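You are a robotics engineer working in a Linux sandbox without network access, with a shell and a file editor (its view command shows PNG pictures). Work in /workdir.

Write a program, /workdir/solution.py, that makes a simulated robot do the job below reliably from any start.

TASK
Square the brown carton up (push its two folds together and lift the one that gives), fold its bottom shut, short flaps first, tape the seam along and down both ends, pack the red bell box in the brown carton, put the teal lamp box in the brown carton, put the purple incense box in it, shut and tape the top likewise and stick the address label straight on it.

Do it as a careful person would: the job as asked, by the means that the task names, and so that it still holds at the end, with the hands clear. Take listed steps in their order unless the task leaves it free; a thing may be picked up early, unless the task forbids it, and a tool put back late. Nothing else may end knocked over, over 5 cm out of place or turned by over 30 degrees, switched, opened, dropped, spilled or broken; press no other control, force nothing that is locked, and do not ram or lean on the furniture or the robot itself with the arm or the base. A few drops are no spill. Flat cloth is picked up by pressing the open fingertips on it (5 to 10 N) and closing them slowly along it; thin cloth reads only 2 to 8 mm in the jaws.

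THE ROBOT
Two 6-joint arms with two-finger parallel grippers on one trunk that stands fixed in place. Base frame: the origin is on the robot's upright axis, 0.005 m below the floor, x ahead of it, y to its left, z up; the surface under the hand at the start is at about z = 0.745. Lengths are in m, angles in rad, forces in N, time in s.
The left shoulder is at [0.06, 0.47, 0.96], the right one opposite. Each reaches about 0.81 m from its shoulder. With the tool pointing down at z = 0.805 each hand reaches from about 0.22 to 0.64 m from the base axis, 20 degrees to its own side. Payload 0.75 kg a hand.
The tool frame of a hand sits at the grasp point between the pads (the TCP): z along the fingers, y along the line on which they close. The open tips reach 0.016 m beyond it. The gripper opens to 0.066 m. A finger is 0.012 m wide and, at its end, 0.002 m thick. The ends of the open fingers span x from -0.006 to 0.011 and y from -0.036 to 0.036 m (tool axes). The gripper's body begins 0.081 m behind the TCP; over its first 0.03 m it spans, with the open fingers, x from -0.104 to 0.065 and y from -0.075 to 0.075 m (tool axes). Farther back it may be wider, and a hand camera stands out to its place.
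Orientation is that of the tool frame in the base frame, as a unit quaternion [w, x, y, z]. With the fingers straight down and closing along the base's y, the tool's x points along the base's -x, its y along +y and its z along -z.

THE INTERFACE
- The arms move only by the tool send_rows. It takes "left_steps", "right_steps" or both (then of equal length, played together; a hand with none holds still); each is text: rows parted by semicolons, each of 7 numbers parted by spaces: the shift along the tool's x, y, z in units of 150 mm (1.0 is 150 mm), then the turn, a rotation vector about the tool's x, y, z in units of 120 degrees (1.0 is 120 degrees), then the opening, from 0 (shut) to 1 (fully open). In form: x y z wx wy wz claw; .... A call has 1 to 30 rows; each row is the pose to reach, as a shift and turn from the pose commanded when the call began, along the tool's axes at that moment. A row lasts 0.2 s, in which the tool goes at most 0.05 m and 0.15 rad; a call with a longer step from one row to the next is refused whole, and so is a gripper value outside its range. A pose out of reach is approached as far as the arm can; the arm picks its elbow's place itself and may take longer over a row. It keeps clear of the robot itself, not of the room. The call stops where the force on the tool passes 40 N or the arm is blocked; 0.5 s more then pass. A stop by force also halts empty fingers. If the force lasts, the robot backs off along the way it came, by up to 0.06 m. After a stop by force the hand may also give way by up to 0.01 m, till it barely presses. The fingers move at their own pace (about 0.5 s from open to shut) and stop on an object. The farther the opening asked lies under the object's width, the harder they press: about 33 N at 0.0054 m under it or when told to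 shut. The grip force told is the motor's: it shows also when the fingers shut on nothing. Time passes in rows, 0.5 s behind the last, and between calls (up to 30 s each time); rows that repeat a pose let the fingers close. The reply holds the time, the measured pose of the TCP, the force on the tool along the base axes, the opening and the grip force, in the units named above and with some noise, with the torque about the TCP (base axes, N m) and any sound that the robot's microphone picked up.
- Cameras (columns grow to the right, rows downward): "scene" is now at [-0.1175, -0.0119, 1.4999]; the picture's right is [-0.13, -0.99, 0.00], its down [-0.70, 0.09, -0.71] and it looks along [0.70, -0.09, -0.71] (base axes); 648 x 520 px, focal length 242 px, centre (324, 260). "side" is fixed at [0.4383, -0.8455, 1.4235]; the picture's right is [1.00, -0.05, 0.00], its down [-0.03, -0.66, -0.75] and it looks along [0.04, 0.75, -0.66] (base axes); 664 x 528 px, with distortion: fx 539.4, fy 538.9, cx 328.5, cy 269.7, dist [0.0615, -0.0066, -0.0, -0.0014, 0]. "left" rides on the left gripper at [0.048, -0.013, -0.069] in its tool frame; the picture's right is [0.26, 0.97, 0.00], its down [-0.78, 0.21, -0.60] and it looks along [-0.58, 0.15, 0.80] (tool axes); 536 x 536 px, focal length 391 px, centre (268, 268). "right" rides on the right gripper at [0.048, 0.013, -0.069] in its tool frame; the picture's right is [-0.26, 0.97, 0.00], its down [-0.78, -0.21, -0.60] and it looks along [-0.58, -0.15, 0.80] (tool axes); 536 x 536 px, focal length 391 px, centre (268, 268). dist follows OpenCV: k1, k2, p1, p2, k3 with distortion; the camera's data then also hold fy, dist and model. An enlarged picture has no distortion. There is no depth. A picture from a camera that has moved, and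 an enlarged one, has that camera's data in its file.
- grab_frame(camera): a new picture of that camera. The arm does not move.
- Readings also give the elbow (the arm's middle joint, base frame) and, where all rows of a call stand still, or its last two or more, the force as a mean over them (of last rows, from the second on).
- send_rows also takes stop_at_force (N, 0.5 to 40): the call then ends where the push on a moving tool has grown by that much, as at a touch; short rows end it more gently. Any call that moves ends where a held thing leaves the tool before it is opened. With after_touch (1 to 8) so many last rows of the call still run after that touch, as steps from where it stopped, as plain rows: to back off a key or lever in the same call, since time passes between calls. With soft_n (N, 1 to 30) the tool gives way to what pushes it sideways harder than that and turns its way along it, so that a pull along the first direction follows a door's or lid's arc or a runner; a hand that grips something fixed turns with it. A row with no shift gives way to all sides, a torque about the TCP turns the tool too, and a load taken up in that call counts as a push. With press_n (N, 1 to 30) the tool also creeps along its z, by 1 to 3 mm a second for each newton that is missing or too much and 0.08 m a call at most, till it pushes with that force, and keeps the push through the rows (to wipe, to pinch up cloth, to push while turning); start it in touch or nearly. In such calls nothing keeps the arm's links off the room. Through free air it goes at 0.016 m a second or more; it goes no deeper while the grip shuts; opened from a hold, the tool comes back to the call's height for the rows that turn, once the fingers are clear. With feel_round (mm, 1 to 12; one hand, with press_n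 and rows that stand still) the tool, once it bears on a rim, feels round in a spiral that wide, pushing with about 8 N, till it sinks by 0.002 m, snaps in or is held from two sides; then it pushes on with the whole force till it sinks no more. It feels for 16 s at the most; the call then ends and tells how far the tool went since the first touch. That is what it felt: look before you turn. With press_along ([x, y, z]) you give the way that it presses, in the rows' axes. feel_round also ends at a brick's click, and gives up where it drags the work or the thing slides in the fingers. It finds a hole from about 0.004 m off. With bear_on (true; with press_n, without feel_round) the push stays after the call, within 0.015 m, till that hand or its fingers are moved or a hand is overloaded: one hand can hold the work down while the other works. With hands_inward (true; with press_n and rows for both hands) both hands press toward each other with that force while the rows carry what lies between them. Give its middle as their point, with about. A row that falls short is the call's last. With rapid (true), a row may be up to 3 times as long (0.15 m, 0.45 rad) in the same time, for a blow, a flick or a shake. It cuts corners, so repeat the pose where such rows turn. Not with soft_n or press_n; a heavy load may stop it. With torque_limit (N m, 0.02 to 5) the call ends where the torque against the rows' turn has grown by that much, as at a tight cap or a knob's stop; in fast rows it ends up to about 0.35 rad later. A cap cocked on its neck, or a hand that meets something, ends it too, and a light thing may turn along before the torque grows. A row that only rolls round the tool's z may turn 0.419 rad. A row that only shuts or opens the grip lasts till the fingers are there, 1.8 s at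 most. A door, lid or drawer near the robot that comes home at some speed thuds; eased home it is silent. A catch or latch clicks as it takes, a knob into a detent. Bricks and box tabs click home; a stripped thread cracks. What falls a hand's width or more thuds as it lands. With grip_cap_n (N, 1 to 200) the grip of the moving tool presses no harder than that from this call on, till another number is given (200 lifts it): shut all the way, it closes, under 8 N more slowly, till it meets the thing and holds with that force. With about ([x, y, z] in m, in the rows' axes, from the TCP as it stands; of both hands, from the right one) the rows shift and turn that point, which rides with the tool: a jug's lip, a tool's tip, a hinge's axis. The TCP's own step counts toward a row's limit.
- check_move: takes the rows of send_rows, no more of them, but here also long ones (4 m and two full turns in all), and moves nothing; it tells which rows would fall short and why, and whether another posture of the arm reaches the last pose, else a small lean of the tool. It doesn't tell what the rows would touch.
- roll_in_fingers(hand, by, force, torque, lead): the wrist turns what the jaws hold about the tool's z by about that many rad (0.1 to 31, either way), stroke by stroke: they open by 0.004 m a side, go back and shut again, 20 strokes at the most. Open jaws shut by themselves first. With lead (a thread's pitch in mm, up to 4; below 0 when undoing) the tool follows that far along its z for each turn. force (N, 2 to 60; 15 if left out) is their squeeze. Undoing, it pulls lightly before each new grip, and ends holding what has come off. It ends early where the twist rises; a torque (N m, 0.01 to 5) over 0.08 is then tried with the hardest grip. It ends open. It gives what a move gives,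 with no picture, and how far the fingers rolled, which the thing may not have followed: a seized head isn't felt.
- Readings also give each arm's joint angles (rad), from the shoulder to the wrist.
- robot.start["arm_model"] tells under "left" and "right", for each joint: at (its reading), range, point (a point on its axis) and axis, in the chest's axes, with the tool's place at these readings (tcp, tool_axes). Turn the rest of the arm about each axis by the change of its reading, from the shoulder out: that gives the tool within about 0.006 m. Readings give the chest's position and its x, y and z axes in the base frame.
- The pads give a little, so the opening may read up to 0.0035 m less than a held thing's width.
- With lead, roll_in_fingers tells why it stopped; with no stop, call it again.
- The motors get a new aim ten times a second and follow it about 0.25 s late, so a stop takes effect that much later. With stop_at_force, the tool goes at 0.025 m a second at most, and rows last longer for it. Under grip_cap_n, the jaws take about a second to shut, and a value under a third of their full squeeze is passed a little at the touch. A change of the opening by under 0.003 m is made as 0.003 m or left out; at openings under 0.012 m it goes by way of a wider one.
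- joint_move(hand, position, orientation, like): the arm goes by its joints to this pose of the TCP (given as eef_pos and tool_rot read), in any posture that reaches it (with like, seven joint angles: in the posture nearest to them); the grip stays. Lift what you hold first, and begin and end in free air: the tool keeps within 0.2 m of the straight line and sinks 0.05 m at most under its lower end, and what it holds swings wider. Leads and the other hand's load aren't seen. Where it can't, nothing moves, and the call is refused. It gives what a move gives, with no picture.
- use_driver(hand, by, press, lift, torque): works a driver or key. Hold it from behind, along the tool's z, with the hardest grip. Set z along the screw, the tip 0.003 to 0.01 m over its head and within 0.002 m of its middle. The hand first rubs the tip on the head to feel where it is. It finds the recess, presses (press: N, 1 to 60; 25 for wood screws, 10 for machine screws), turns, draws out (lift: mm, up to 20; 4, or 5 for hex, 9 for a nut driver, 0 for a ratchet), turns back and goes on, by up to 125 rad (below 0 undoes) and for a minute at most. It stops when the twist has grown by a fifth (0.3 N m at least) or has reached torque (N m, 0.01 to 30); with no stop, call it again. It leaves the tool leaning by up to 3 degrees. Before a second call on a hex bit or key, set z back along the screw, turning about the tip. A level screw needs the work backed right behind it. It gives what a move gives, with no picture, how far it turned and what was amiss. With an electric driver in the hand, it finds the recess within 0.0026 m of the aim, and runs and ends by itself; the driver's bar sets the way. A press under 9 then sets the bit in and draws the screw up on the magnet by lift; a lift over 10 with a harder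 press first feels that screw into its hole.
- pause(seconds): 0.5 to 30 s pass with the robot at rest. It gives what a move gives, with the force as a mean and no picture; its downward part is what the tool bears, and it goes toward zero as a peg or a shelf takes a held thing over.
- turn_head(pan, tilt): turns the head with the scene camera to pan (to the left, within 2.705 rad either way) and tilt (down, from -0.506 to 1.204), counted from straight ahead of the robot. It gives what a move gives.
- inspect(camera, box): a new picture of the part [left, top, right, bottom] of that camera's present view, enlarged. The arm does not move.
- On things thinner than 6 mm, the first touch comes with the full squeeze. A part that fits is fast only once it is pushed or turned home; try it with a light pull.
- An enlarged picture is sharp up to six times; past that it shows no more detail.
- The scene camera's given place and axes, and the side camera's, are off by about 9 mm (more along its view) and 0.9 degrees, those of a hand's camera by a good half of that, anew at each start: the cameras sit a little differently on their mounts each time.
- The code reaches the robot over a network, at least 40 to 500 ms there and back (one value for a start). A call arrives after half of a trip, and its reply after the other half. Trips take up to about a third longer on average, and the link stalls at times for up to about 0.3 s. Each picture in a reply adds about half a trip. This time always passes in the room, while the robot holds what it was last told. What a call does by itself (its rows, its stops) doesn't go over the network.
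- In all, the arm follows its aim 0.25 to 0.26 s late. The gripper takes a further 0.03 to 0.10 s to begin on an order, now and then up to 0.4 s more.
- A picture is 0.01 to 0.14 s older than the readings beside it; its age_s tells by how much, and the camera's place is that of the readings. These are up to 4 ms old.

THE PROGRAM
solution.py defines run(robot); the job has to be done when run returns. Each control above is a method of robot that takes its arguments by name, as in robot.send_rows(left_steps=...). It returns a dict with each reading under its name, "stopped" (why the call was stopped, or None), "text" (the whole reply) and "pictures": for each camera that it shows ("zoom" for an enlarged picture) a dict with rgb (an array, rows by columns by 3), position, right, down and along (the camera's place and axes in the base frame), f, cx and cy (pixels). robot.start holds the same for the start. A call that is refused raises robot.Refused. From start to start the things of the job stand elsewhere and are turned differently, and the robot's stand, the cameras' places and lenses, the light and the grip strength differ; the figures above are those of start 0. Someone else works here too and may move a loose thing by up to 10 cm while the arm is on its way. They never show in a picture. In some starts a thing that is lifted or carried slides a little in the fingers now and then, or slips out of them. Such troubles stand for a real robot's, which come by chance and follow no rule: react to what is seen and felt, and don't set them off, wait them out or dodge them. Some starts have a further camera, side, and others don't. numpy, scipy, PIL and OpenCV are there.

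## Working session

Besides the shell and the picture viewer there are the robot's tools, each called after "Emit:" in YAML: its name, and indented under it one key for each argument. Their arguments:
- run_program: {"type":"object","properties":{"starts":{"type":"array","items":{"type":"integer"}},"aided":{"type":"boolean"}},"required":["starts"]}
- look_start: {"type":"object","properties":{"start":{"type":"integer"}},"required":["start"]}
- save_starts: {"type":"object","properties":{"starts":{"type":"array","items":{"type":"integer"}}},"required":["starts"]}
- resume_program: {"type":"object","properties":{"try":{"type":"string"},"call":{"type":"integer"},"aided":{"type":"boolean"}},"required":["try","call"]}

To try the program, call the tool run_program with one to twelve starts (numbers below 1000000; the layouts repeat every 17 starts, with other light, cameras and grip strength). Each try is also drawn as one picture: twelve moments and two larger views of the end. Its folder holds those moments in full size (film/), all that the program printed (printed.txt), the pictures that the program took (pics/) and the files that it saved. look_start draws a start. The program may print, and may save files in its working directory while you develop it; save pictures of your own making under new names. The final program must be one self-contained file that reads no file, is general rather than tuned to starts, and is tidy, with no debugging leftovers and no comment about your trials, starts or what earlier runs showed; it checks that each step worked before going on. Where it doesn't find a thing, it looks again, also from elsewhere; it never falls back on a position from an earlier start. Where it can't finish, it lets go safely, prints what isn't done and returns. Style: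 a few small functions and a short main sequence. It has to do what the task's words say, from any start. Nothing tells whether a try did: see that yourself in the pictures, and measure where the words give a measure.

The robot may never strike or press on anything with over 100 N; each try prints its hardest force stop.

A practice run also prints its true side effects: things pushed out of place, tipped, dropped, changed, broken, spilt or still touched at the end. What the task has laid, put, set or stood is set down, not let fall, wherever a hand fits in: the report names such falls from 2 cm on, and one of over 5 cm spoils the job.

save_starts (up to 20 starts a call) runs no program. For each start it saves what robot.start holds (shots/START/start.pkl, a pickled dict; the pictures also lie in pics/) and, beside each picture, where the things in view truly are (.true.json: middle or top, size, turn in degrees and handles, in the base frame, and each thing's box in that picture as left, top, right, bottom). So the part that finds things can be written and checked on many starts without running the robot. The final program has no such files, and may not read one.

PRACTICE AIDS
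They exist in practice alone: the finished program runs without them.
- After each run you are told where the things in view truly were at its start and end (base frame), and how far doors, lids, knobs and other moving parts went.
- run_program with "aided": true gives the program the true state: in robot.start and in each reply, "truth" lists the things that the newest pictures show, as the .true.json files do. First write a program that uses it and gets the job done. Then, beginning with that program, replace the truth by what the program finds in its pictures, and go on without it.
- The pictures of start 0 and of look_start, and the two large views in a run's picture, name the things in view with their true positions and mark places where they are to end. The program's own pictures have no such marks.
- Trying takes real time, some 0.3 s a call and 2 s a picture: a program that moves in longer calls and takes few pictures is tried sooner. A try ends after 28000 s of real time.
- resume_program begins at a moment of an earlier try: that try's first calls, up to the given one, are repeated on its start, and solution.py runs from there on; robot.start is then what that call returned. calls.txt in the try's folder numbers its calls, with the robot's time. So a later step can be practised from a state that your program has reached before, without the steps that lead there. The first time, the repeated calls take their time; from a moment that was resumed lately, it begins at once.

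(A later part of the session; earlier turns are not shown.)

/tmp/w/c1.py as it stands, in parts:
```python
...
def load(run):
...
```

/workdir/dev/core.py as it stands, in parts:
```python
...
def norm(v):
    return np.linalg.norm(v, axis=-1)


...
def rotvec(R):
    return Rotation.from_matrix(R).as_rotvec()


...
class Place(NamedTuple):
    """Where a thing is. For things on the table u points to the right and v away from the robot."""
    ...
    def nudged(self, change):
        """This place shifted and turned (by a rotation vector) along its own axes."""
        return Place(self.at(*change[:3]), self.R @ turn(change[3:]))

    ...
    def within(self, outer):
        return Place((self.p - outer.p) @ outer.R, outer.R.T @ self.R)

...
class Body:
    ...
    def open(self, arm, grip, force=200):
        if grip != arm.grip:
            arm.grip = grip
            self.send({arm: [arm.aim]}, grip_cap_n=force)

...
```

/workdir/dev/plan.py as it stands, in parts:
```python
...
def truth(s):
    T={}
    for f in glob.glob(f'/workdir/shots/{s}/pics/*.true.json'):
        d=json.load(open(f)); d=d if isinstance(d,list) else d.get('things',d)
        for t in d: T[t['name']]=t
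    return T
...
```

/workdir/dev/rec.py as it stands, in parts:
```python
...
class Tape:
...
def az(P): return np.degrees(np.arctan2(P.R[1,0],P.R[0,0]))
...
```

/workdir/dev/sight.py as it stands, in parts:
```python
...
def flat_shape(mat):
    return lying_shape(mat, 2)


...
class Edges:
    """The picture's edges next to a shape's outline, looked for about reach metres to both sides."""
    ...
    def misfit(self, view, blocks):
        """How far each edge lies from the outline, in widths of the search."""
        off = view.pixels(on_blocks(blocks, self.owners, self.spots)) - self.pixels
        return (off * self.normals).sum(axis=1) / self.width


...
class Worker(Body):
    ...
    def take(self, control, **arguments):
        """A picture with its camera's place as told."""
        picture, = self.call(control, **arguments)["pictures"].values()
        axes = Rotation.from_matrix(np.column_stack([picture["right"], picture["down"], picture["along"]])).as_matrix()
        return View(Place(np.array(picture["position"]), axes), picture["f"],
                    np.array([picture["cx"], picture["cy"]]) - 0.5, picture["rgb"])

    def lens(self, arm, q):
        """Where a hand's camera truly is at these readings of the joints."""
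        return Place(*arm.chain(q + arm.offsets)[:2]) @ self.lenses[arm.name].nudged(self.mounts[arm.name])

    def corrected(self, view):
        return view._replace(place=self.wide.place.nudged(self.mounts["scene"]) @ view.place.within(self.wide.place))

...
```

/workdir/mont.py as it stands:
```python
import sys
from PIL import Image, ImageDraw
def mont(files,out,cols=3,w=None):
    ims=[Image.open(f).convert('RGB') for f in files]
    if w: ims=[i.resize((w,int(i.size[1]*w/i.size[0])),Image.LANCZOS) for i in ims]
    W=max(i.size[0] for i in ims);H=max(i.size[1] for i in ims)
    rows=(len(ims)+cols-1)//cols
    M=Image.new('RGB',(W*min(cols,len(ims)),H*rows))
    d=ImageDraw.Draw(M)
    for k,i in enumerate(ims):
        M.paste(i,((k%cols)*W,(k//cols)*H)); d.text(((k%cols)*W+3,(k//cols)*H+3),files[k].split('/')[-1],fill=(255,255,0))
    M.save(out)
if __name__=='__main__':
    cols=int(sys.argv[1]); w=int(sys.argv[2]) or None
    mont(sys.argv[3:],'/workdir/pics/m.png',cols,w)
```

```bash
cd /workdir && tail -c +29001 dev/stages.py; echo ------; cat dev/rec.py; echo -----; cat /tmp/w/c1.py; echo ----; cat dev/plan.py; cat dev/ed.py; cat show.sh; cat solution.py
```

```text
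------
"""Record / replay robot replies, stage-wise resume (practice only)."""
import pickle,os,time,copy,traceback,glob,sys
import numpy as np
from stages import *
import sight,stages,core
np.set_printoptions(precision=4, suppress=True, linewidth=200)
def log(*a):
    with open('log.txt','a') as f: print(*a,file=f)
class Rec:
    def __init__(s,robot,n=0):
        s.robot,s.start,s.Refused,s.n,s.truth=robot,robot.start,robot.Refused,n,{}; s.f=open('replies.pkl','wb'); s.keep('start',{},s.start)
    def keep(s,name,k,r):
        if s.f: pickle.dump((name,k,r),s.f); s.f.flush()
        s.time=r.get('time_s',getattr(s,'time',0))
        for t in r.get('truth') or []: s.truth[t['name']]=dict(t,n=s.n)
    time=0
    def __getattr__(s,name):
        if name.startswith('_'): raise AttributeError(name)
        def f(**k):
            try: r=getattr(s.robot,name)(**k)
            except s.Refused as e: log(f'[{s.n}] REFUSED',name,e); raise
            s.n+=1; s.keep(name,k,r)
            extra=[l for l in r['text'].split('\n') if not l.startswith(('left_','right_','chest','head pan','time_s','left joints allow','right joints allow','taken','stops so far','stopped in')) and 'of its own' not in l]
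            if extra or r['stopped']: log(f'[{s.n}] {where()}:',r['stopped'] or '',*extra)
            if 'left_eef_pos' in r:
                with open('trace.txt','a') as g: print(s.n,round(s.time),where(),*[f"| {a[0]} F{np.round(r[a+'_wrist_force']).astype(int)} w{r[a+'_width']*1000:.0f}" for a in ('left','right')],s.parts(),file=g)
            return r
        return f
    def parts(s):
        c=s.truth.get('brown carton')
        return (f"{c['centre']} y{c['yaw']} t{c['tilt']} " if c and c['n']==s.n else '')+' '.join(''.join(w[0] for w in k.split()[2:])+f"={t['now']:.0f}" for k,t in sorted(s.truth.items()) if 'now' in t and t['n']==s.n and abs(t['now'])>1.5 and k[13:] not in('back wall','right wall'))
def where():
    return '/'.join(f'{x.name}:{x.lineno}' for x in [x for x in traceback.extract_stack() if 'stages' in x.filename and x.name[0]!='<'][-1:])
class Tape:
    Refused=KeyError
    def __init__(s,run):
        s.all=[]; f=open(f'/workdir/runs/{run}/replies.pkl','rb')
        try:
            while 1: s.all.append(pickle.load(f))
        except EOFError: pass
        s.start=s.all[0][2]; s.i=0
    def __getattr__(s,name):
        if name.startswith('_'): raise AttributeError(name)
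        def f(**k):
            pic=lambda n:n in('inspect','grab_frame')
            if pic(name):
                s.i+=1
                while not pic(s.all[s.i][0]): s.i+=1
                return s.all[s.i][2]
            while s.i+1<len(s.all) and not pic(s.all[s.i+1][0]): s.i+=1
            return next(r for n,_,r in s.all[s.i::-1] if not pic(n))
        return f
def az(P): return np.degrees(np.arctan2(P.R[1,0],P.R[0,0]))
def draw(view,blocks,hiders,name,edges=None):
    im=np.ascontiguousarray(view.rgb[...,::-1]); o,sp,n=outline(view,blocks,hiders)
    for p in view.pixels(on_blocks(blocks,o,sp)): cv2.circle(im,tuple((p*16).astype(int).tolist()),10,(255,0,0),-1,cv2.LINE_AA,4)
    os.makedirs(os.path.dirname(name),exist_ok=True); cv2.imwrite(name,im)
def instrument(R):
    rf,fd,ch=sight.refine,Worker.find,Body.choose; last={}
    def refine(view,shape,*a):
        out=rf(view,shape,*a); last['s']=last.get('s',[])+[round(float(out[1]),2)]
        if len(a[3])<6: draw(view,shape(*out[0]),a[2],f'p/{R.n:03d}.png')
        return out
    def find(b,name,shape,guess,*a,**k):
        if not b.robot: return fd(b,name,shape,guess,*a,**k)
        last['s']=[]
        try: out=fd(b,name,shape,guess,*a,**k)
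        except Failed: log(f'[{R.n}] NOT FOUND',name,last['s']); raise
        P=out[0]; d=P.within(guess); t=R.truth.get({'tape gun':'red tape gun','tape gun in the hand':'red tape gun'}.get(name,'brown carton' if 'carton' in name else name)); err=''
        if t and t['n']>=R.n-2:
            c=np.ravel(t.get('handles') or t['centre']); e=P.p-c
            if 'standing' in name:
                far=WIDE*rot(Z,out[1])@X+[0,CARD/2,0]; e=min((P.at(*s*far[:2],-HALF)-c for s in(1,-1)),key=norm)
            err=f"err{(e*1000).round().astype(int)[:3 if 'hand' in name or 'standing' in name else 2]} {(az(P)-t['yaw']+45)%90-45:.0f}"
        log(f'[{R.n}] {name}',last['s'],f'moved{(d.p*1000).round().astype(int)[:2]} {az(d):.0f}',*[round(float(x),3 if x<1 else 1) for x in out[1:]],err,R.parts().split(' t')[-1] if 'carton' in name else '')
        return out
    def choose(b,step,options):
        t=time.process_time(); o=ch(b,step,options)
        if b.robot:
            P=o if isinstance(o,Place) else None
            log('   chose',step.__name__,(P.within(b.board).p[:2].round(2),round(az(P.within(b.board))),'az',round(az(P))) if P else o[1:] if isinstance(o,tuple) else o,'room',round(1000*b.rehearse(step,o)),f'cpu {time.process_time()-t:.0f}')
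        return o
    sight.refine,Worker.find,Body.choose=refine,find,choose
STEPS=['survey','square','set_square','fold_flaps','take_gun','lay_tape','return_gun','turn_upright','pack','fold_flaps','take_gun','lay_tape','return_gun','stick_label']
def drive(robot,last=99,resume=None):
    if resume:
        k,n,state=pickle.load(open(glob.glob(f'/workdir/runs/{resume[0]}/state_*_{resume[1]}.pkl')[0],'rb')); R=Rec(robot,n); instrument(R)
        b=Worker.__new__(Worker); b.__dict__.update(state); b.robot=R
    else: k=0; R=Rec(robot); instrument(R); b=Worker(R)
    for i in range(k,min(last+1,len(STEPS))):
        pickle.dump((i,R.n,{a:v for a,v in b.__dict__.items() if a!='robot'}),open(f'state_{i}_{R.n}.pkl','wb'))
        log(f'== {i} {STEPS[i]} call {R.n} t={R.time:.0f}')
        try: getattr(stages,STEPS[i])(b)
        except Exception as e:
            log('FAILED',repr(e),' < '.join(f'{x.name}:{x.lineno}' for x in traceback.extract_tb(e.__traceback__)[::-1] if 'rec.py' not in x.filename),R.parts()); break
        if i==0: log('  ',*[np.degrees(a.offsets).round(1) for a in b.arms])
    else: pickle.dump((i+1,R.n,{a:v for a,v in b.__dict__.items() if a!='robot'}),open(f'state_{i+1}_{R.n}.pkl','wb')); log(f'== end call {R.n} t={R.time:.0f}')
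    return b
-----
import sys; sys.path.insert(0,'/workdir/dev')
from rec import *
def load(run):
    T=Tape(run); b=Worker.__new__(Worker); Body.__init__(b,T); out=[]; tr={}; b.lenses={}
    for name,k,r in T.all[:80]:
        for t in r.get('truth') or []: tr.setdefault(t['name'],t)
        if 'left_eef_pos' in r: b.left.read(r); b.right.read(r)
        if name in('grab_frame','inspect'):
            b.robot=type('R',(),{name:staticmethod(lambda **k:r)}); v=b.take(name,**k)
            if k['camera']=='scene': out.append(('scene',None,v)); continue
            a=getattr(b,k['camera']); L=v.place.within(a.told); b.lenses.setdefault(a.name,L); d=L.within(b.lenses[a.name])
            if norm(d.p)>3e-4: print('lens differs',d.p)
            out.append((a.name,a.q.copy(),v,b.left.q.copy(),b.right.q.copy()))
    return b,out,tr
if __name__=='__main__':
  for run in sys.argv[1:]:
    b,out,tr=load(run); c=tr['brown carton']; d=np.subtract(tr['brown carton right wall']['centre'],c['centre']); print(run,c['centre'],np.degrees(np.arctan2(d[1],d[0])),tr['brown carton back wall']['centre'],tr['brown carton left wall']['now'])
    mat=Place(np.array(c['centre'])-.00175*Z,rot(Z,np.degrees(np.arctan2(d[1],d[0])))); i=0
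    for cam,q,v,*qs in out[3:]:
        if cam=='scene': continue
        b.left.q,b.right.q=qs
        (P,),share,e=b.fit(v,flat_shape,mat,.06,9,free=range(6)); d=P.within(mat); i+=1
        print(cam,round(share,2),(d.at(WIDE,0)*1000-[85,0,0]).round(),np.degrees(rotvec(d.R)).round(1),np.median(np.abs(e.misfit(v,flat_shape(P)))).round(2)); draw(v,flat_shape(P),[],f'p/{i:02d}.png')
----
"""Offline rehearsal on the 17 layouts (practice only)."""
import sys,time,traceback,json,glob; sys.path.insert(0,'/workdir/dev')
from rec import *
def truth(s):
    T={}
    for f in glob.glob(f'/workdir/shots/{s}/pics/*.true.json'):
        d=json.load(open(f)); d=d if isinstance(d,list) else d.get('things',d)
        for t in d: T[t['name']]=t
    return T
def world(s):
    T=truth(s); o=T.get('red bell box') or T['teal lamp box']; R=rot(Z,o['yaw'])
    B=Place(np.array(o['centre'])-R@[-0.05 if 'red' in o['name'] else 0.05,0.044,o['size'][2]/2+0.012],R)
    b=Worker.__new__(Worker); Body.__init__(b,type('R',(),dict(start=pickle.load(open(f'/workdir/shots/{s}/start.pkl','rb'))))); b.robot=None
    c=T['brown carton']; b.mat=Place(np.r_[c['centre'][:2],B.p[2]],rot(Z,c['yaw'])); b.board=B; b.lower=OPEN; g=T.get('red tape gun')
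    b.gun=Place(np.ravel(g['handles']),rot(Z,g['yaw'])) if g else B.shifted(b.mat.within(B).p[0]+.445,-.12,.041,90)
    b.blocks.update(table=B.block((-0.5, -0.2, -0.5), (1, 0.6, -0.011)), board=board_shape(B)[0],feeder=B.block((-0.06, -0.155, 0), (0.06, -0.011, 0.087)),gun=gun_block(b.gun),beyond=B.block((0.1, 0.36, 0), (0.7, 0.6, 0.35)))
    for it,c in zip(ITEMS,[(-.05,.044),(.05,.044),(0,.129)]): b.blocks[it],=item_shape(it,B.shifted(*c,BOARD),it.size[2])
    b.seen=bool(g); return b
REC={}
def allow(s,arm,p,R,q):
    tag=where()+arm.name[0]
    r=norm(p-HAND*R[...,2]-arm.shoulder); m=q-arm.offsets; j=np.minimum(m-LOWEST,HIGHEST-m).min(0)
    d={'far':FARTHEST-r.max(),'near':r.min()-NEAREST,f'q{j.argmin()}':0.1*j.min()-0.003,'jerk':0.1*(0.9-np.abs(np.diff(q,axis=0,prepend=q[:1])).max())}
    bl=arm.balls(q)
    for n,b in s.blocks.items(): d[n if type(n) is str else n.name[:4]]=clearance(bl[0][:,4:],bl[1][4:],[b]).min()
    o=s.other(arm); c,rr=o.balls(o.target[None])
    d['arm']=(norm(bl[0][:,4:,None]-c[0])-bl[1][4:,None]-rr).min()
    for k,v in d.items():
        if v<0.03: s.rec={**s.rec,tag+' '+k:min(s.rec.get(tag+' '+k,1),v)}
    s.room=min(s.room,min(d.values()))
def choose(self,step,options):
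    best,widest=None,-9
    for o in options:
        room=self.rehearse(step,o)
        if room>widest: best,widest=o,room
        if widest>.012: break
    return best
def where():
    f=sys._getframe()
    while f and not('stages' in f.f_code.co_filename and f.f_code.co_name[0]!='<' and f.f_code.co_name not in('draw_tape','approach','pick','hover')): f=f.f_back
    return f'{f.f_code.co_name}:{f.f_lineno}' if f else ''

def diag(b,job,cands,top=1,name=None):
    t=time.time(); rooms=[]
    for c in cands:
        rooms.append(b.rehearse(job,c))
        if rooms[-1]>.012: break
    t=time.time()-t; old=Body.allow,Body.choose; Body.allow,Body.choose=allow,choose; out=[]; b.rec={}
    for c in [cands[i] for i in np.argsort(rooms)[::-1][:top]] if max(rooms)>-.003 else cands[:40]:
        P=c[0] if type(c) is tuple and isinstance(c[0],Place) else c
        tag=f'{P.within(b.board).p[:2].round(3)} az{az(P):.0f} {c[1:] if P is not c else ""}' if isinstance(P,Place) else str(c)
        ds=[]; b.rehearse(lambda d,c:(ds.append(d),job(d,c)),c); r=sorted((round(1000*v),k) for k,v in ds[0].rec.items()) or [(30,'')]; out.append((r[0][0],tag,r))
    out.sort(reverse=True); Body.allow,Body.choose=old
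    for o in out[:top]: print('  ',name or job.__name__,f'{sum(r>0 for r in rooms)}/{len(rooms)} {t:.0f}s',o[1],'; '.join(f'{k} {v}' for v,k in o[2][:3] if v<max(6,o[0]+1)))
class Ed:
    def __init__(s,name): s.path=f'/workdir/dev/{name}.py'; s.s=open(s.path).read()
    def __enter__(s): return s
    def __exit__(s,t,*a):
        if not t: open(s.path,'w').write(s.s)
    def __call__(s,a,b):
        assert a in s.s,a
        s.s=s.s.replace(a,b)
    def span(s,a,b,new):
        i=s.s.index(a); j=s.s.index(b,i+1) if b else len(s.s); s.s=s.s[:i]+new+s.s[j:]
#!/bin/bash
# show.sh N : logs of the last N runs
cd /workdir; for d in $(ls -d runs/* | tail -${1:-1}); do echo "#### $d"; cat $d/log.txt | grep -v "${2:-^$}" | cut -c1-300 | sed 's/  */ /g'; done
import sys; sys.path.insert(0,'/workdir/dev')
from rec import *
def run(robot): drive(robot,2)
```

```bash
mkdir -p /tmp/w && cd /tmp/w && cat > c2.py <<'E'
from c1 import *
def prep(run):
    f=f'/tmp/w/prep_{run}.pkl'
    if os.path.exists(f): return pickle.load(open(f,'rb'))
    b,out,tr=load(run); c=tr['brown carton']; d=np.subtract(tr['brown carton right wall']['centre'],c['centre'])
    mat=Place(np.array(c['centre'])-.00175*Z,rot(Z,np.degrees(np.arctan2(d[1],d[0])))); seen=[]; b.wide=out[0][2]; over=None
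    b.mounts={k:np.zeros(6) for k in('left','right','scene')}
    for cam,q,v,*qs in out[3:]:
        if cam=='scene':
            if not seen: over=v
            continue
        if len(seen)>=18: break
        b.left.q,b.right.q=qs
        (P,),share,e=b.fit(v,flat_shape,mat,.06,9,free=range(6)); seen.append((getattr(b,cam),q,v,e,P,share))
    b.robot=None; r=b,mat,seen,over,tr,out; pickle.dump(r,open(f,'wb')); return r
def joint(b,mat,seen,over,fix=False,ftol=1e-4,scene=True,verbose=True):
    spreads = np.array([[0.05] * 6] * 2 + [[0.005] * 3 + [0.006] * 3] * 2 + [[0.008] * 3 + [0.012] * 3, np.array([1, 1, 1, 0, 0, 1])*(not fix)])
    def adopt(x):
        b.left.offsets, b.right.offsets, *mounts, change = x.reshape(6, 6) * spreads
        b.mounts = dict(zip(("left", "right", "scene"), mounts))
        return [s[2]._replace(place=b.lens(s[0], s[1])) for s in seen] + [b.corrected(over)], flat_shape(mat.nudged(change))
    def misfits(x):
        views, blocks = adopt(x)
        return np.concatenate([found.misfit(view, blocks) for found, view in zip(edges, views)])
    b.left.q=b.right.q=PARKED
    x, edges = np.zeros(36), [s[3] for s in seen] + [b.fit(over, flat_shape, mat, 0.03, 3)[2]]*scene
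    for slack, reach in [(20, None), (3, None), (0.5, 0.002), (0.5, 0.001), (0.5, None)]:
        r = least_squares(lambda x: np.r_[slack * np.arctan(misfits(x) / slack), 2 * x], x, ftol=ftol); x=r.x
        views, blocks = adopt(x); ch=x[30:]*spreads[5]
        if verbose: print('  ',slack,r.nfev,round(r.cost),np.median(np.abs(misfits(x))).round(2),(ch[:3]*1000).round(1),np.degrees(ch[5]).round(2))
        edges = [Edges(view, blocks, [], reach) for view in views[:len(edges)]] if reach else edges
    print('  off',np.degrees(b.left.offsets).round(1),np.degrees(b.right.offsets).round(1)); 
    for k,m in b.mounts.items(): print('  ',k,(m[:3]*1000).round(1),np.degrees(m[3:]).round(2))
    print('  per view',[round(float(np.median(np.abs(e.misfit(v,blocks)))),2) for e,v in zip(edges,views)])
    return x
if __name__=='__main__':
  for run in sys.argv[1:]:
    b,mat,seen,over,tr,out=prep(run); print(run,len(seen),az(mat),tr['brown carton']['yaw'])
    joint(b,mat,seen,over); print(' fixed'); joint(b,mat,seen,over,fix=True)
E
export OMP_NUM_THREADS=1; (python3 c2.py 069_start1 > a.txt 2>&1 &  python3 c2.py 069_start2 > b.txt 2>&1; wait); cat a.txt b.txt; cd /workdir; ./show.sh 3 | head -70
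```

```text
lens differs [ 0.0002 -0.0003  0.0001]
lens differs [-0.0004 -0.     -0.0001]
lens differs [-0.0002 -0.0003  0.0001]
lens differs [ 0.0001 -0.0004  0.0004]
lens differs [-0.0002  0.0002  0.0006]
lens differs [ 0.0001 -0.0002 -0.0003]
lens differs [0.     0.0002 0.0005]
lens differs [0.0001 0.0002 0.0006]
lens differs [-0.0001  0.0002  0.0004]
lens differs [0.0003 0.0005 0.0003]
lens differs [-0.0002  0.0003  0.0004]
lens differs [-0.0001  0.0002  0.0003]
lens differs [-0.0002  0.0002  0.0003]
lens differs [0.     0.0001 0.0004]
069_start1 18 -94.74051057389117 -95.0
   20 6 12064 0.76 [-4.8  0.2  0.1] 1.16
   3 4 4151 0.42 [-5.1  0.7 -0.4] 0.66
   0.5 9 620 0.37 [-5.   0.6 -0.2] 0.73
   0.5 7 345 0.19 [-5.1  0.7 -0.3] 0.8
   0.5 7 541 0.33 [-5.   0.4 -0.5] 0.78
  off [ 1.   0.3 -0.4 -0.5  2.3 -3.5] [-0.1 -0.   0.   2.  -1.6  2.8]
   left [-2.9  0.   0.2] [0.37 0.47 0.3 ]
   right [ 3.2 -1.3 -4.7] [0.26 0.25 0.22]
   scene [ 3.4 -8.   8. ] [ 0.72 -0.42 -0.11]
  per view [0.23, 0.25, 0.4, 0.42, 0.3, 0.39, 0.26, 0.24, 0.29, 0.36, 0.56, 0.29, 0.32, 0.29, 0.36, 0.63, 0.37, 0.35, 0.19]
 fixed
   20 6 14216 0.85 [0. 0. 0.] 0.0
   3 5 5530 0.65 [0. 0. 0.] 0.0
   0.5 12 821 0.57 [0. 0. 0.] 0.0
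   0.5 7 482 0.29 [0. 0. 0.] 0.0
   0.5 9 699 0.48 [0. 0. 0.] 0.0
  off [ 0.6  0.3 -0.6 -0.5  2.3 -3.2] [-0.2  0.2  0.3  1.9 -1.5  3.5]
   left [-3.7 -1.8  2.7] [0.24 0.69 0.47]
   right [ 3.7  0.2 -7.7] [0.3  0.45 0.37]
   scene [ 2.5 -7.9  7.5] [ 0.73 -0.02  0.49]
  per view [0.6, 0.39, 0.61, 0.81, 0.47, 0.26, 0.61, 0.78, 0.35, 0.47, 0.75, 0.41, 0.78, 0.72, 0.39, 0.44, 0.32, 0.44, 0.18]
lens differs [-0.0005  0.      0.0001]
lens differs [-0.0001  0.0004  0.0003]
lens differs [-0.      0.0002  0.0004]
lens differs [ 0.0002 -0.0003  0.0002]
lens differs [0.0001 0.0003 0.0002]
069_start2 18 -85.51539399045538 -85.0
   20 5 11509 0.46 [-4.4 -0.3  2.4] 0.69
   3 4 2704 0.35 [-5.  -0.5  1.7] 0.49
   0.5 7 516 0.31 [-5.2 -0.7  1.4] 0.55
   0.5 5 338 0.18 [-5.5 -1.   1.5] 0.64
   0.5 6 540 0.32 [-5.3 -0.9  1.4] 0.59
  off [ 0.5 -0.   0.3  0.6  1.6 -2.4] [ 0.4 -0.2  0.1  0.8 -0.7  2.3]
   left [ 2.1 -4.7  8.2] [0.22 0.34 0.2 ]
   right [ 2.2  2.2 -9.5] [-0.24  0.12  0.12]
   scene [-0.4 -2.6  7.5] [ 0.34 -0.35  0.15]
  per view [0.2, 0.33, 0.5, 0.37, 0.29, 0.46, 0.46, 0.42, 0.4, 0.35, 0.45, 0.35, 0.27, 0.25, 0.32, 0.25, 0.19, 0.5, 0.12]
 fixed
   20 6 12247 0.55 [0. 0. 0.] 0.0
   3 4 3274 0.49 [0. 0. 0.] 0.0
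   0.5 9 647 0.43 [0. 0. 0.] 0.0
   0.5 6 423 0.25 [0. 0. 0.] 0.0
   0.5 7 666 0.42 [0. 0. 0.] 0.0
  off [ 0.3  0.3 -0.3  0.6  1.6 -2. ] [-0.2  0.1  0.1  0.9 -0.7  2.5]
   left [ 2.2 -5.7 11.5] [0.19 0.53 0.35]
   right [  3.8   4.  -11.2] [-0.13  0.    0.03]
   scene [-1.4 -3.6  9.8] [ 0.33 -0.02  0.61]
  per view [0.24, 0.5, 0.49, 0.32, 0.34, 0.61, 0.62, 0.51, 0.34, 0.45, 0.56, 0.85, 0.36, 0.37, 0.51, 0.39, 0.33, 0.51, 0.13]
#### runs/069_start1
== 0 survey call 4 t=1
[11] teal lamp box [0.74] moved[-83 -14] -5 0.06 err[-28 3] -1 
[12] order board [0.7] moved[1 4] 2 
[13] flat carton [0.66] moved[ 5 -3] -1 err[-20 7] 1 0 
[77] order board [0.77] moved[-2 18] 0 
[78] tape gun [0.6] moved[-2 -1] 4 err[16 9] -2 
[79] red bell box [0.51] moved[-47 -42] -2 0.075 err[-12 1] -1 
[80] teal lamp box [0.59] moved[ 50 -40] -1 0.06 err[-8 4] -0 
[96] purple incense box [0.48, 0.46, 0.48, 0.6] moved[-1 49] 0 0.036 err[-6 6] 1 
 [ 1. 0.3 -0.4 -0.5 2.3 -3.5] [-0.1 -0. 0. 2. -1.6 2.8]
== 1 square call 96 t=245
 chose push_open (0, 0) room -1 cpu 2
[101] flat carton [0.77] moved[ 0 -2] 0 err[-1 5] 1 0 lw=2
[108] push_open:106: stopped in row 25 (right hand): the force on the tool passed its limit at 45 N (the readings are from after the stop); the commanded pose is now the measured one
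FAILED Failed('a hand was stopped on its way') send:439 < follow:408 < move:392 < go:395 < push_open:106 < best:311 < square:113 [0.401, -0.29, 0.747] y-93.0 t0 lw=95 rtf=3
#### runs/069_start2
== 0 survey call 4 t=1
[11] teal lamp box [0.61] moved[-56 7] 9 0.06 err[-14 2] 0 
[12] order board [0.83] moved[ 0 -1] 0 
[13] flat carton [0.84] moved[ 1 13] -4 err[-11 1] 0 0 
[80] order board [0.83] moved[-2 10] 0 
[81] tape gun [0.61] moved[-4 -2] -2 err[17 7] -1 
[82] red bell box [0.55] moved[-47 -39] 8 0.075 err[-6 1] 8 
[83] teal lamp box [0.64] moved[ 47 -38] -2 0.06 err[-7 8] -2 
[84] purple incense box [0.6] moved[ 0 49] 0 0.036 err[-4 6] 1 
 [ 0.5 -0. 0.3 0.6 1.6 -2.4] [ 0.4 -0.2 0.1 0.8 -0.7 2.3]
== 1 square call 84 t=176
 chose push_open (0, 0) room 5 cpu 2
[89] flat carton [0.89] moved[0 0] 0 err[-1 5] 0 0 lw=2
[92] push_open:104: stopped in row 26 (right hand): the force on the tool passed its limit at 40 N (the readings are from after the stop); the commanded pose is now the measured one
FAILED Failed('a hand was stopped on its way') send:439 < follow:408 < move:392 < together:398 < push_open:104 < best:311 < square:113 [0.505, -0.149, 0.805] y-83.0 t29 lw=17
#### runs/069_start6
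== 0 survey call 4 t=1
[11] teal lamp box [0.71] moved[-19 45] -8 0.06 err[ 0 -7] -1 
[12] order board [0.7] moved[2 2] 2 
[13] flat carton [0.58] moved[-33 -12] 3 err[ 0 -8] -0 0 
[78] order board [0.73] moved[-5 9] 0 
[79] tape gun [0.68] moved[92 -3] 3 err[20 -3] -1 
[88] red bell box [0.44, 0.46, 0.7] moved[-50 -39] -2 0.075 err[11 -3] -1 
[89] teal lamp box [0.77] moved[ 50 -39] 0 0.06 err[10 -3] 1 
[90] purple incense box [0.68] moved[ 0 44] -0 0.036 err[ 8 -2] 0 
 [ 1.3 -0.4 0. -4.7 -2.4 -0.3] [-0.6 0.1 -0.2 0.5 -1.7 2.3]
== 1 square call 90 t=204
 chose push_open (0.01, 0) room -2 cpu 2
[95] flat carton [0.76] moved[0 0] -0 err[ 9 -3] -0 0 lw=2
[98] push_open:104: stopped in row 23 (right hand): the force on the tool passed its limit at 40 N (the readings are from after the stop); the commanded pose is now the measured one
FAILED Failed('a hand was stopped on its way') send:439 < follow:408 < move:392 < together:398 < push_open:104 < best:311 < square:113 [0.436, -0.143, 0.796] y-91.0 t28 lw=22
```

```bash
cd /tmp/w && cat > s1.py <<'E'
import sys; sys.path.insert(0,'/workdir/dev')
from plan import *
for s in range(17):
    T=truth(s); c=T['brown carton']; d=np.subtract(T['brown carton right wall']['centre'],c['centre']) if 'brown carton right wall' in T else np.zeros(3); g=T.get('red tape gun')
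    st=pickle.load(open(f'/workdir/shots/{s}/start.pkl','rb'))
    print(s,c['size'],round(norm(d),4),g and g['size'],g and (rot(Z,g['yaw']).T@(np.ravel(g['handles'])-g['centre'])).round(3),*[T.get(i.name,{}).get('size') for i in ITEMS],st['chest position'],[round(p['f']) for p in st['pictures'].values()])
print(st['arm_model']['left'])
print(st['pictures']['left'].keys())
E
python3 s1.py
```

```text
0 [0.24, 0.101, 0.004] 0.2051 None None [0.05, 0.05, 0.075] [0.052, 0.052, 0.06] [0.13, 0.042, 0.036] [-0.0001, -0.0001, 0.96] [242, 391, 391, 539]
1 [0.24, 0.101, 0.004] 0.2057 None None [0.05, 0.05, 0.075] [0.052, 0.052, 0.06] [0.13, 0.042, 0.036] [-0.0001, -0.0, 0.96] [266, 391, 391, 576]
2 [0.24, 0.101, 0.004] 0.0 None None [0.05, 0.05, 0.075] [0.052, 0.052, 0.06] [0.13, 0.042, 0.036] [-0.0003, 0.0001, 0.9599] [260, 391, 391, 706]
3 [0.24, 0.101, 0.004] 0.2055 None None [0.05, 0.05, 0.075] [0.052, 0.052, 0.06] [0.13, 0.042, 0.036] [-0.0001, -0.0001, 0.96] [289, 391, 391, 575]
4 [0.24, 0.101, 0.004] 0.205 None None [0.05, 0.05, 0.075] [0.052, 0.052, 0.06] [0.13, 0.042, 0.036] [-0.0001, 0.0001, 0.96] [257, 391, 391, 706]
5 [0.24, 0.101, 0.004] 0.2056 None None [0.05, 0.05, 0.075] [0.052, 0.052, 0.06] [0.13, 0.042, 0.036] [0.0001, 0.0001, 0.9601] [324, 391, 391, 590]
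6 [0.24, 0.101, 0.004] 0.0 None None [0.05, 0.05, 0.075] [0.052, 0.052, 0.06] [0.13, 0.042, 0.036] [-0.0001, 0.0001, 0.96] [247, 391, 391, 575]
7 [0.24, 0.101, 0.004] 0.2056 None None [0.05, 0.05, 0.075] [0.052, 0.052, 0.06] [0.13, 0.042, 0.036] [-0.0, -0.0001, 0.9599] [322, 391, 391, 528]
8 [0.24, 0.101, 0.004] 0.0 [0.307, 0.125, 0.058] [-0.093 -0.018  0.   ] [0.05, 0.05, 0.075] [0.052, 0.052, 0.06] [0.13, 0.042, 0.036] [0.0, 0.0002, 0.96] [314, 391, 391, 466]
9 [0.24, 0.101, 0.004] 0.2047 None None [0.05, 0.05, 0.075] [0.052, 0.052, 0.06] [0.13, 0.042, 0.036] [-0.0, -0.0001, 0.9601] [290, 391, 391, 706]
10 [0.24, 0.101, 0.004] 0.0 None None [0.05, 0.05, 0.075] [0.052, 0.052, 0.06] [0.13, 0.042, 0.036] [0.0001, -0.0001, 0.9601] [333, 391, 391, 706]
11 [0.24, 0.101, 0.004] 0.2055 [0.307, 0.125, 0.058] [-0.092 -0.018  0.   ] [0.05, 0.05, 0.075] [0.052, 0.052, 0.06] [0.13, 0.042, 0.036] [-0.0, 0.0001, 0.96] [245, 391, 391, 660]
12 [0.24, 0.101, 0.004] 0.0 None None [0.05, 0.05, 0.075] [0.052, 0.052, 0.06] [0.13, 0.042, 0.036] [0.0, -0.0, 0.9601] [262, 391, 391, 706]
13 [0.24, 0.101, 0.004] 0.0 None None [0.05, 0.05, 0.075] [0.052, 0.052, 0.06] [0.13, 0.042, 0.036] [-0.0001, -0.0, 0.96] [301, 391, 391, 572]
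14 [0.24, 0.101, 0.004] 0.2046 None None [0.05, 0.05, 0.075] [0.052, 0.052, 0.06] [0.13, 0.042, 0.036] [0.0002, -0.0, 0.9599] [243, 391, 391, 548]
15 [0.24, 0.101, 0.004] 0.2052 None None [0.05, 0.05, 0.075] [0.052, 0.052, 0.06] [0.13, 0.042, 0.036] [0.0001, -0.0001, 0.9598] [274, 391, 391, 688]
16 [0.24, 0.101, 0.004] 0.0 [0.307, 0.125, 0.058] [-0.093 -0.017  0.   ] [0.05, 0.05, 0.075] [0.052, 0.052, 0.06] [0.13, 0.042, 0.036] [-0.0001, -0.0, 0.9599] [250, 391, 391, 517]
{'at': [-0.55397, 0.07383, 0.00017, 1.78233, -0.00157, 1.32191, -0.55397], 'range': [[-3.05433, 3.05433], [-1.81514, 1.22173], [0.0, 0.0], [0.03491, 3.10669], [-3.05433, 3.05433], [-1.8326, 2.19911], [-3.05433, 3.05433]], 'point': [[0.06, 0.47, -0.0481], [0.06, 0.47, 0.0], [0.06, 0.47, 0.0], [0.1293, 0.5129, 0.2948], [0.2925, 0.6138, 0.2385], [0.3741, 0.6643, 0.2103], [0.3708, 0.6624, 0.1057]], 'axis': [[0.0, 0.0, -1.0], [-0.526, 0.8505, 0.0], [0.0, 0.0, 0.0], [-0.526, 0.8505, 0.0], [-0.8161, -0.5048, 0.2815], [-0.5257, 0.8507, 0.0015], [0.0318, 0.0178, 0.9993]], 'slides': [False, False, False, False, False, False, False], 'tcp': [0.3679, 0.6607, 0.0107], 'tool_axes': [[-0.9995, -0.0002, 0.031], [-0.0007, 0.9998, -0.0178], [-0.031, -0.0178, -0.9994]]}
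dict_keys(['position', 'right', 'down', 'along', 'f', 'cx', 'cy', 'age_s', 'rgb'])
```

```bash
cd /tmp/w && sed -i "s/if norm(d.p)>3e-4/if norm(d.p)>1e-3/" c1.py && export OMP_NUM_THREADS=1; (python3 c2.py 068_start0 > a.txt 2>&1 &  python3 c2.py 069_start6 > b.txt 2>&1; wait); cat a.txt b.txt; cd /workdir; diff dev/sight_v1.py dev/sight.py | grep '^<' | head -70
```

```text
Traceback (most recent call last):
  File "/tmp/w/c2.py", line 38, in <module>
    b,mat,seen,over,tr,out=prep(run); print(run,len(seen),az(mat),tr['brown carton']['yaw'])
                           ~~~~^^^^^
  File "/tmp/w/c2.py", line 14, in prep
    (P,),share,e=b.fit(v,flat_shape,mat,.06,9,free=range(6)); seen.append((getattr(b,cam),q,v,e,P,share))
                 ~~~~~^^^^^^^^^^^^^^^^^^^^^^^^^^^^^^^^^^^^^^
  File "/workdir/dev/sight.py", line 269, in fit
    return refine(view, shape, *search(view, shape, guess, hiders, reach, yaw, forms), hiders, free)
  File "/workdir/dev/sight.py", line 200, in refine
    edges = Edges(view, shape(*changed(x)), hiders, reach)
  File "/workdir/dev/sight.py", line 148, in __init__
    raise Failed("a thing is hidden from the camera")
core.Failed: a thing is hidden from the camera
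Traceback (most recent call last):
  File "/tmp/w/c2.py", line 38, in <module>
    b,mat,seen,over,tr,out=prep(run); print(run,len(seen),az(mat),tr['brown carton']['yaw'])
                           ~~~~^^^^^
  File "/tmp/w/c2.py", line 5, in prep
    b,out,tr=load(run); c=tr['brown carton']; d=np.subtract(tr['brown carton right wall']['centre'],c['centre'])
                                                            ~~^^^^^^^^^^^^^^^^^^^^^^^^^^^
KeyError: 'brown carton right wall'
< OPEN, SHUT, UNKNOWN = (0,) * 4, (90,) * 4, (None,) * 4
< ITEMS = [Item("red bell box", (0.05, 0.05, 0.075), 355), Item("teal lamp box", (0.052, 0.052, 0.06), 180),
<          Item("purple incense box", (0.13, 0.042, 0.036), 285)]
< def lying_shape(mat, angle=90, upper=OPEN, lower=OPEN):
<     """The carton on its side with an opening toward the robot. mat is the table under the lowest wall's middle."""
<     return carton_shape(mat.shifted(rise[0], -HALF, CARD + rise[2]).turned(X, 90), angle, upper, lower)
<         return self.f / ((point - self.place.p) @ self.place.R[:, 2])
<         return [slope / light for slope in np.gradient(soft, axis=(1, 0))]
<     def patch(self, hue, around, reach):
<         """The middle of the largest patch of a hue within reach of a point, taken to lie at that point's height."""
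<         rows, columns = np.indices(hsv.shape[:2])
<         rays = np.dstack([columns - self.centre[0], rows - self.centre[1], 0 * rows + self.f]) @ self.place.R.T
<         points = self.place.p + rays * (around[2] - self.place.p[2]) / np.minimum(rays[..., 2:], -1)
<         mask = (np.abs((hsv[..., 0] - hue + 180) % 360 - 180) < (12 if hue > 340 else 35)) & (hsv[..., 1] > 0.35)
<         mask &= (hsv[..., 2] > 30) & (norm(points - around) < reach)
<         size = 1 + int(0.008 * self.scale(around))
<         count, patches = cv2.connectedComponents(cv2.dilate(cv2.medianBlur(mask.astype(np.uint8), 3), np.ones((size, size))))
<         areas = np.bincount(patches[mask], minlength=count + 1)[1:]
<         if areas.max() > (0.02 * self.scale(around)) ** 2:
<             return points[mask & (patches == areas.argmax() + 1)].mean(axis=0)
<         for turned in np.linspace(-yaw, yaw, 1 + 2 * round(yaw / 1.5)) if len(points) else []:
< class Eyes:
<     """The cameras, with what is known of how they sit on their mounts."""
<     def __init__(self, body):
<         self.body = body
<         self.face(-0.2, 0.9)
< 
<     def face(self, pan, tilt):
<         self.body.call("turn_head", pan=pan, tilt=tilt)
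<         picture, = self.body.call(control, **arguments)["pictures"].values()
<         view = self.take("inspect", camera="scene", box=np.r_[middle - half, middle + half].astype(int).tolist())
<         return view._replace(place=view.place.nudged(self.mounts["scene"]))
<     def hiders(self, view):
<         """The robot's own parts, as blocks that may be in a camera's way."""
<         balls = [ball for arm in (self.body.left, self.body.right)
<                  for centres, radii in [arm.balls(arm.q[None] + arm.offsets, loaded=False)] for ball in zip(centres[0], radii)]
<         return [self.body.blocks["platform"]] + [(centre, np.eye(3), np.full(3, 0.8 * radius)) for centre, radius in balls
<                                                  if (centre - view.place.p) @ view.place.R[:, 2] > 1.5 * radius]
< 
<     def fit(self, shape, guess, reach, yaw, forms=((),)):
<         """A thing's place and form near a guess, and the share of its outline that the picture bears out."""
<         view = self.zoom(shape(guess, *forms[0]) + shape(guess, *forms[-1]), reach)
<         hiders = self.hiders(view)
<         found, share, edges = refine(view, shape, *search(view, shape, guess, hiders, reach, yaw, forms), hiders)
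<         self.last = view, edges
<         return found, share
< def viewpoints(body, arm, camera, target, count=9):
<     """Joint angles, far apart from each other, at which a hand's camera looks at a point."""
<     chance, hand, found = np.random.default_rng(1), arm.told.within(camera), []
<     for _ in range(500):
<         sight = rot(Z, chance.uniform(0, 360)) @ rot(X, chance.uniform(0, 45)) @ -Z
<         p, R = Place(target - chance.uniform(0.33, 0.44) * sight, frame(sight, X)).turned(Z, chance.uniform(0, 360)) @ hand
<         q = arm.posture([Way(p, R, 1)])[None]
<         if arm.room(p[None], R[None], q) > 0.02 and body.gaps(arm, q) > 0.06 and abs(q[0, 4]) > 0.3:
<             found.append(q[0])
<     chosen, weights = [arm.target], np.array([3, 3, 3, 1, 2, 0.7])
<     for _ in range(min(count, len(found))):
<         chosen.append(max(found, key=lambda q: norm(weights * (chosen - q)).min()))
<     return sorted(chosen[1:], key=lambda q: q[5])
< 
< 
< def sightings(body, eyes, arm, mat):
<     camera = eyes.take("grab_frame", camera=arm.name).place
<     for q in viewpoints(body, arm, camera, mat.at(WIDE, 0)):
<         view = eyes.take("grab_frame", camera=arm.name)
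<         hiders = eyes.hiders(view)
<             _, share, edges = refine(view, flat_shape, *search(view, flat_shape, mat, hiders, 0.06, 9, [()]), hiders, range(6))
<                 yield arm, arm.q, view.place.within(arm.told), view, edges
< def calibrate(body, eyes, mat):
<     overview, outlines = eyes.last
```

```bash
cd /tmp/w && cat > c3.py <<'E'
from c1 import *
for run in sys.argv[1:]:
    b,out,tr=load(run); w=out[0][2]; print(run,w.f,w.centre,w.rgb.shape)
    for cam,q,v,*_ in out[1:]:
        if cam=='scene': d=v.place.within(w.place); print('  ',(d.p*1000).round(1),np.degrees(rotvec(d.R)).round(1),round(v.f),v.centre.round(),v.rgb.shape)
    T=Tape(run); print({k:v for k,v in T.all[2][2]['pictures']['scene'].items() if k!='rgb'})
E
python3 c3.py 068_start0 069_start1 069_start6
```

```text
068_start0 242.3 [323.5 259.5] (520, 648, 3)
   [0. 0. 0.] [0. 0. 0.] 1146 [662. 137.] (520, 648, 3)
   [0. 0. 0.] [0. 0. 0.] 840 [197. 214.] (520, 648, 3)
   [0. 0. 0.] [0. 0. 0.] 1000 [590. 136.] (520, 648, 3)
   [0. 0. 0.] [0. 0. 0.] 892 [-100.  357.] (520, 648, 3)Traceback (most recent call last):
  File "/tmp/w/c3.py", line 6, in <module>
    T=Tape(run); print({k:v for k,v in T.all[2][2]['pictures']['scene'].items() if k!='rgb'})
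                                       ~~~~~~~~~~~~~~~~~~~~~~~^^^^^^^^^
KeyError: 'scene'
```

```bash
cd /tmp/w && cat > c3.py <<'E'
from c1 import *
for run in sys.argv[1:]:
    T=Tape(run)
    for i,(n,k,r) in enumerate(T.all):
        for cam,p in (r.get('pictures') or {}).items():
            if k.get('camera')=='scene': print(i,cam,k.get('box'),{k:v for k,v in p.items() if k not in('rgb','down','age_s')})
    tr={}
    for n,k,r in T.all[:90]:
        for t in r.get('truth') or []: tr.setdefault(t['name'],t)
    for k,t in tr.items():
        if 'flap' not in k: print(k,t['centre'],t.get('yaw'),t.get('handles'))
E
python3 c3.py 069_start2; cd /workdir; python3 mont.py 3 648 runs/069_start2/p/0{13,80,81,82,83,84}.png
```

```text
2 scene None {'position': array([-0.1253, -0.0167,  1.49  ]), 'right': array([-0.2005, -0.9797,  0.    ]), 'along': array([ 0.6085, -0.1245, -0.7837]), 'f': 259.7, 'cx': 324.0, 'cy': 260.0}
11 zoom [149, 160, 369, 337] {'position': array([-0.1253, -0.0167,  1.49  ]), 'right': array([-0.2005, -0.9797,  0.    ]), 'along': array([ 0.6085, -0.1245, -0.7837]), 'f': 763.0, 'cx': 515.0, 'cy': 293.8}
12 zoom [171, 217, 323, 338] {'position': array([-0.1253, -0.0167,  1.49  ]), 'right': array([-0.2005, -0.9797,  0.    ]), 'along': array([ 0.6085, -0.1245, -0.7837]), 'f': 1107.2, 'cx': 652.3, 'cy': 185.4}
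13 zoom [251, 180, 448, 338] {'position': array([-0.1253, -0.0167,  1.49  ]), 'right': array([-0.2005, -0.9797,  0.    ]), 'along': array([ 0.6085, -0.1245, -0.7837]), 'f': 854.3, 'cx': 240.1, 'cy': 263.3}
14 zoom [275, 196, 417, 310] {'position': array([-0.1253, -0.0167,  1.49  ]), 'right': array([-0.2005, -0.9797,  0.    ]), 'along': array([ 0.6085, -0.1245, -0.7837]), 'f': 1184.6, 'cx': 223.6, 'cy': 291.9}
80 zoom [171, 216, 323, 338] {'position': array([-0.1253, -0.0167,  1.49  ]), 'right': array([-0.2005, -0.9797,  0.    ]), 'along': array([ 0.6085, -0.1245, -0.7837]), 'f': 1107.0, 'cx': 652.2, 'cy': 187.5}
81 zoom [352, 155, 505, 278] {'position': array([-0.1253, -0.0167,  1.49  ]), 'right': array([-0.2005, -0.9797,  0.    ]), 'along': array([ 0.6085, -0.1245, -0.7837]), 'f': 1098.0, 'cx': -117.8, 'cy': 443.9}
82 zoom [173, 194, 296, 293] {'position': array([-0.1253, -0.0167,  1.49  ]), 'right': array([-0.2005, -0.9797,  0.    ]), 'along': array([ 0.6085, -0.1245, -0.7837]), 'f': 1364.1, 'cx': 794.1, 'cy': 346.7}
83 zoom [175, 198, 294, 293] {'position': array([-0.1253, -0.0167,  1.49  ]), 'right': array([-0.2005, -0.9797,  0.    ]), 'along': array([ 0.6085, -0.1245, -0.7837]), 'f': 1414.2, 'cx': 811.4, 'cy': 339.0}
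84 zoom [175, 200, 293, 295] {'position': array([-0.1253, -0.0167,  1.49  ]), 'right': array([-0.2005, -0.9797,  0.    ]), 'along': array([ 0.6085, -0.1245, -0.7837]), 'f': 1421.6, 'cx': 816.6, 'cy': 328.4}
89 zoom [253, 177, 444, 331] {'position': array([-0.1253, -0.0167,  1.49  ]), 'right': array([-0.2005, -0.9797,  0.    ]), 'along': array([ 0.6085, -0.1245, -0.7837]), 'f': 876.9, 'cx': 241.3, 'cy': 280.3}
brown carton [0.491, -0.129, 0.747] -85.0 None
red bell box [0.504, 0.203, 0.794] -81.0 NoneTraceback (most recent call last):
  File "/tmp/w/c3.py", line 11, in <module>
    if 'flap' not in k: print(k,t['centre'],t.get('yaw'),t.get('handles'))
                                ~^^^^^^^^^^
KeyError: 'centre'
```

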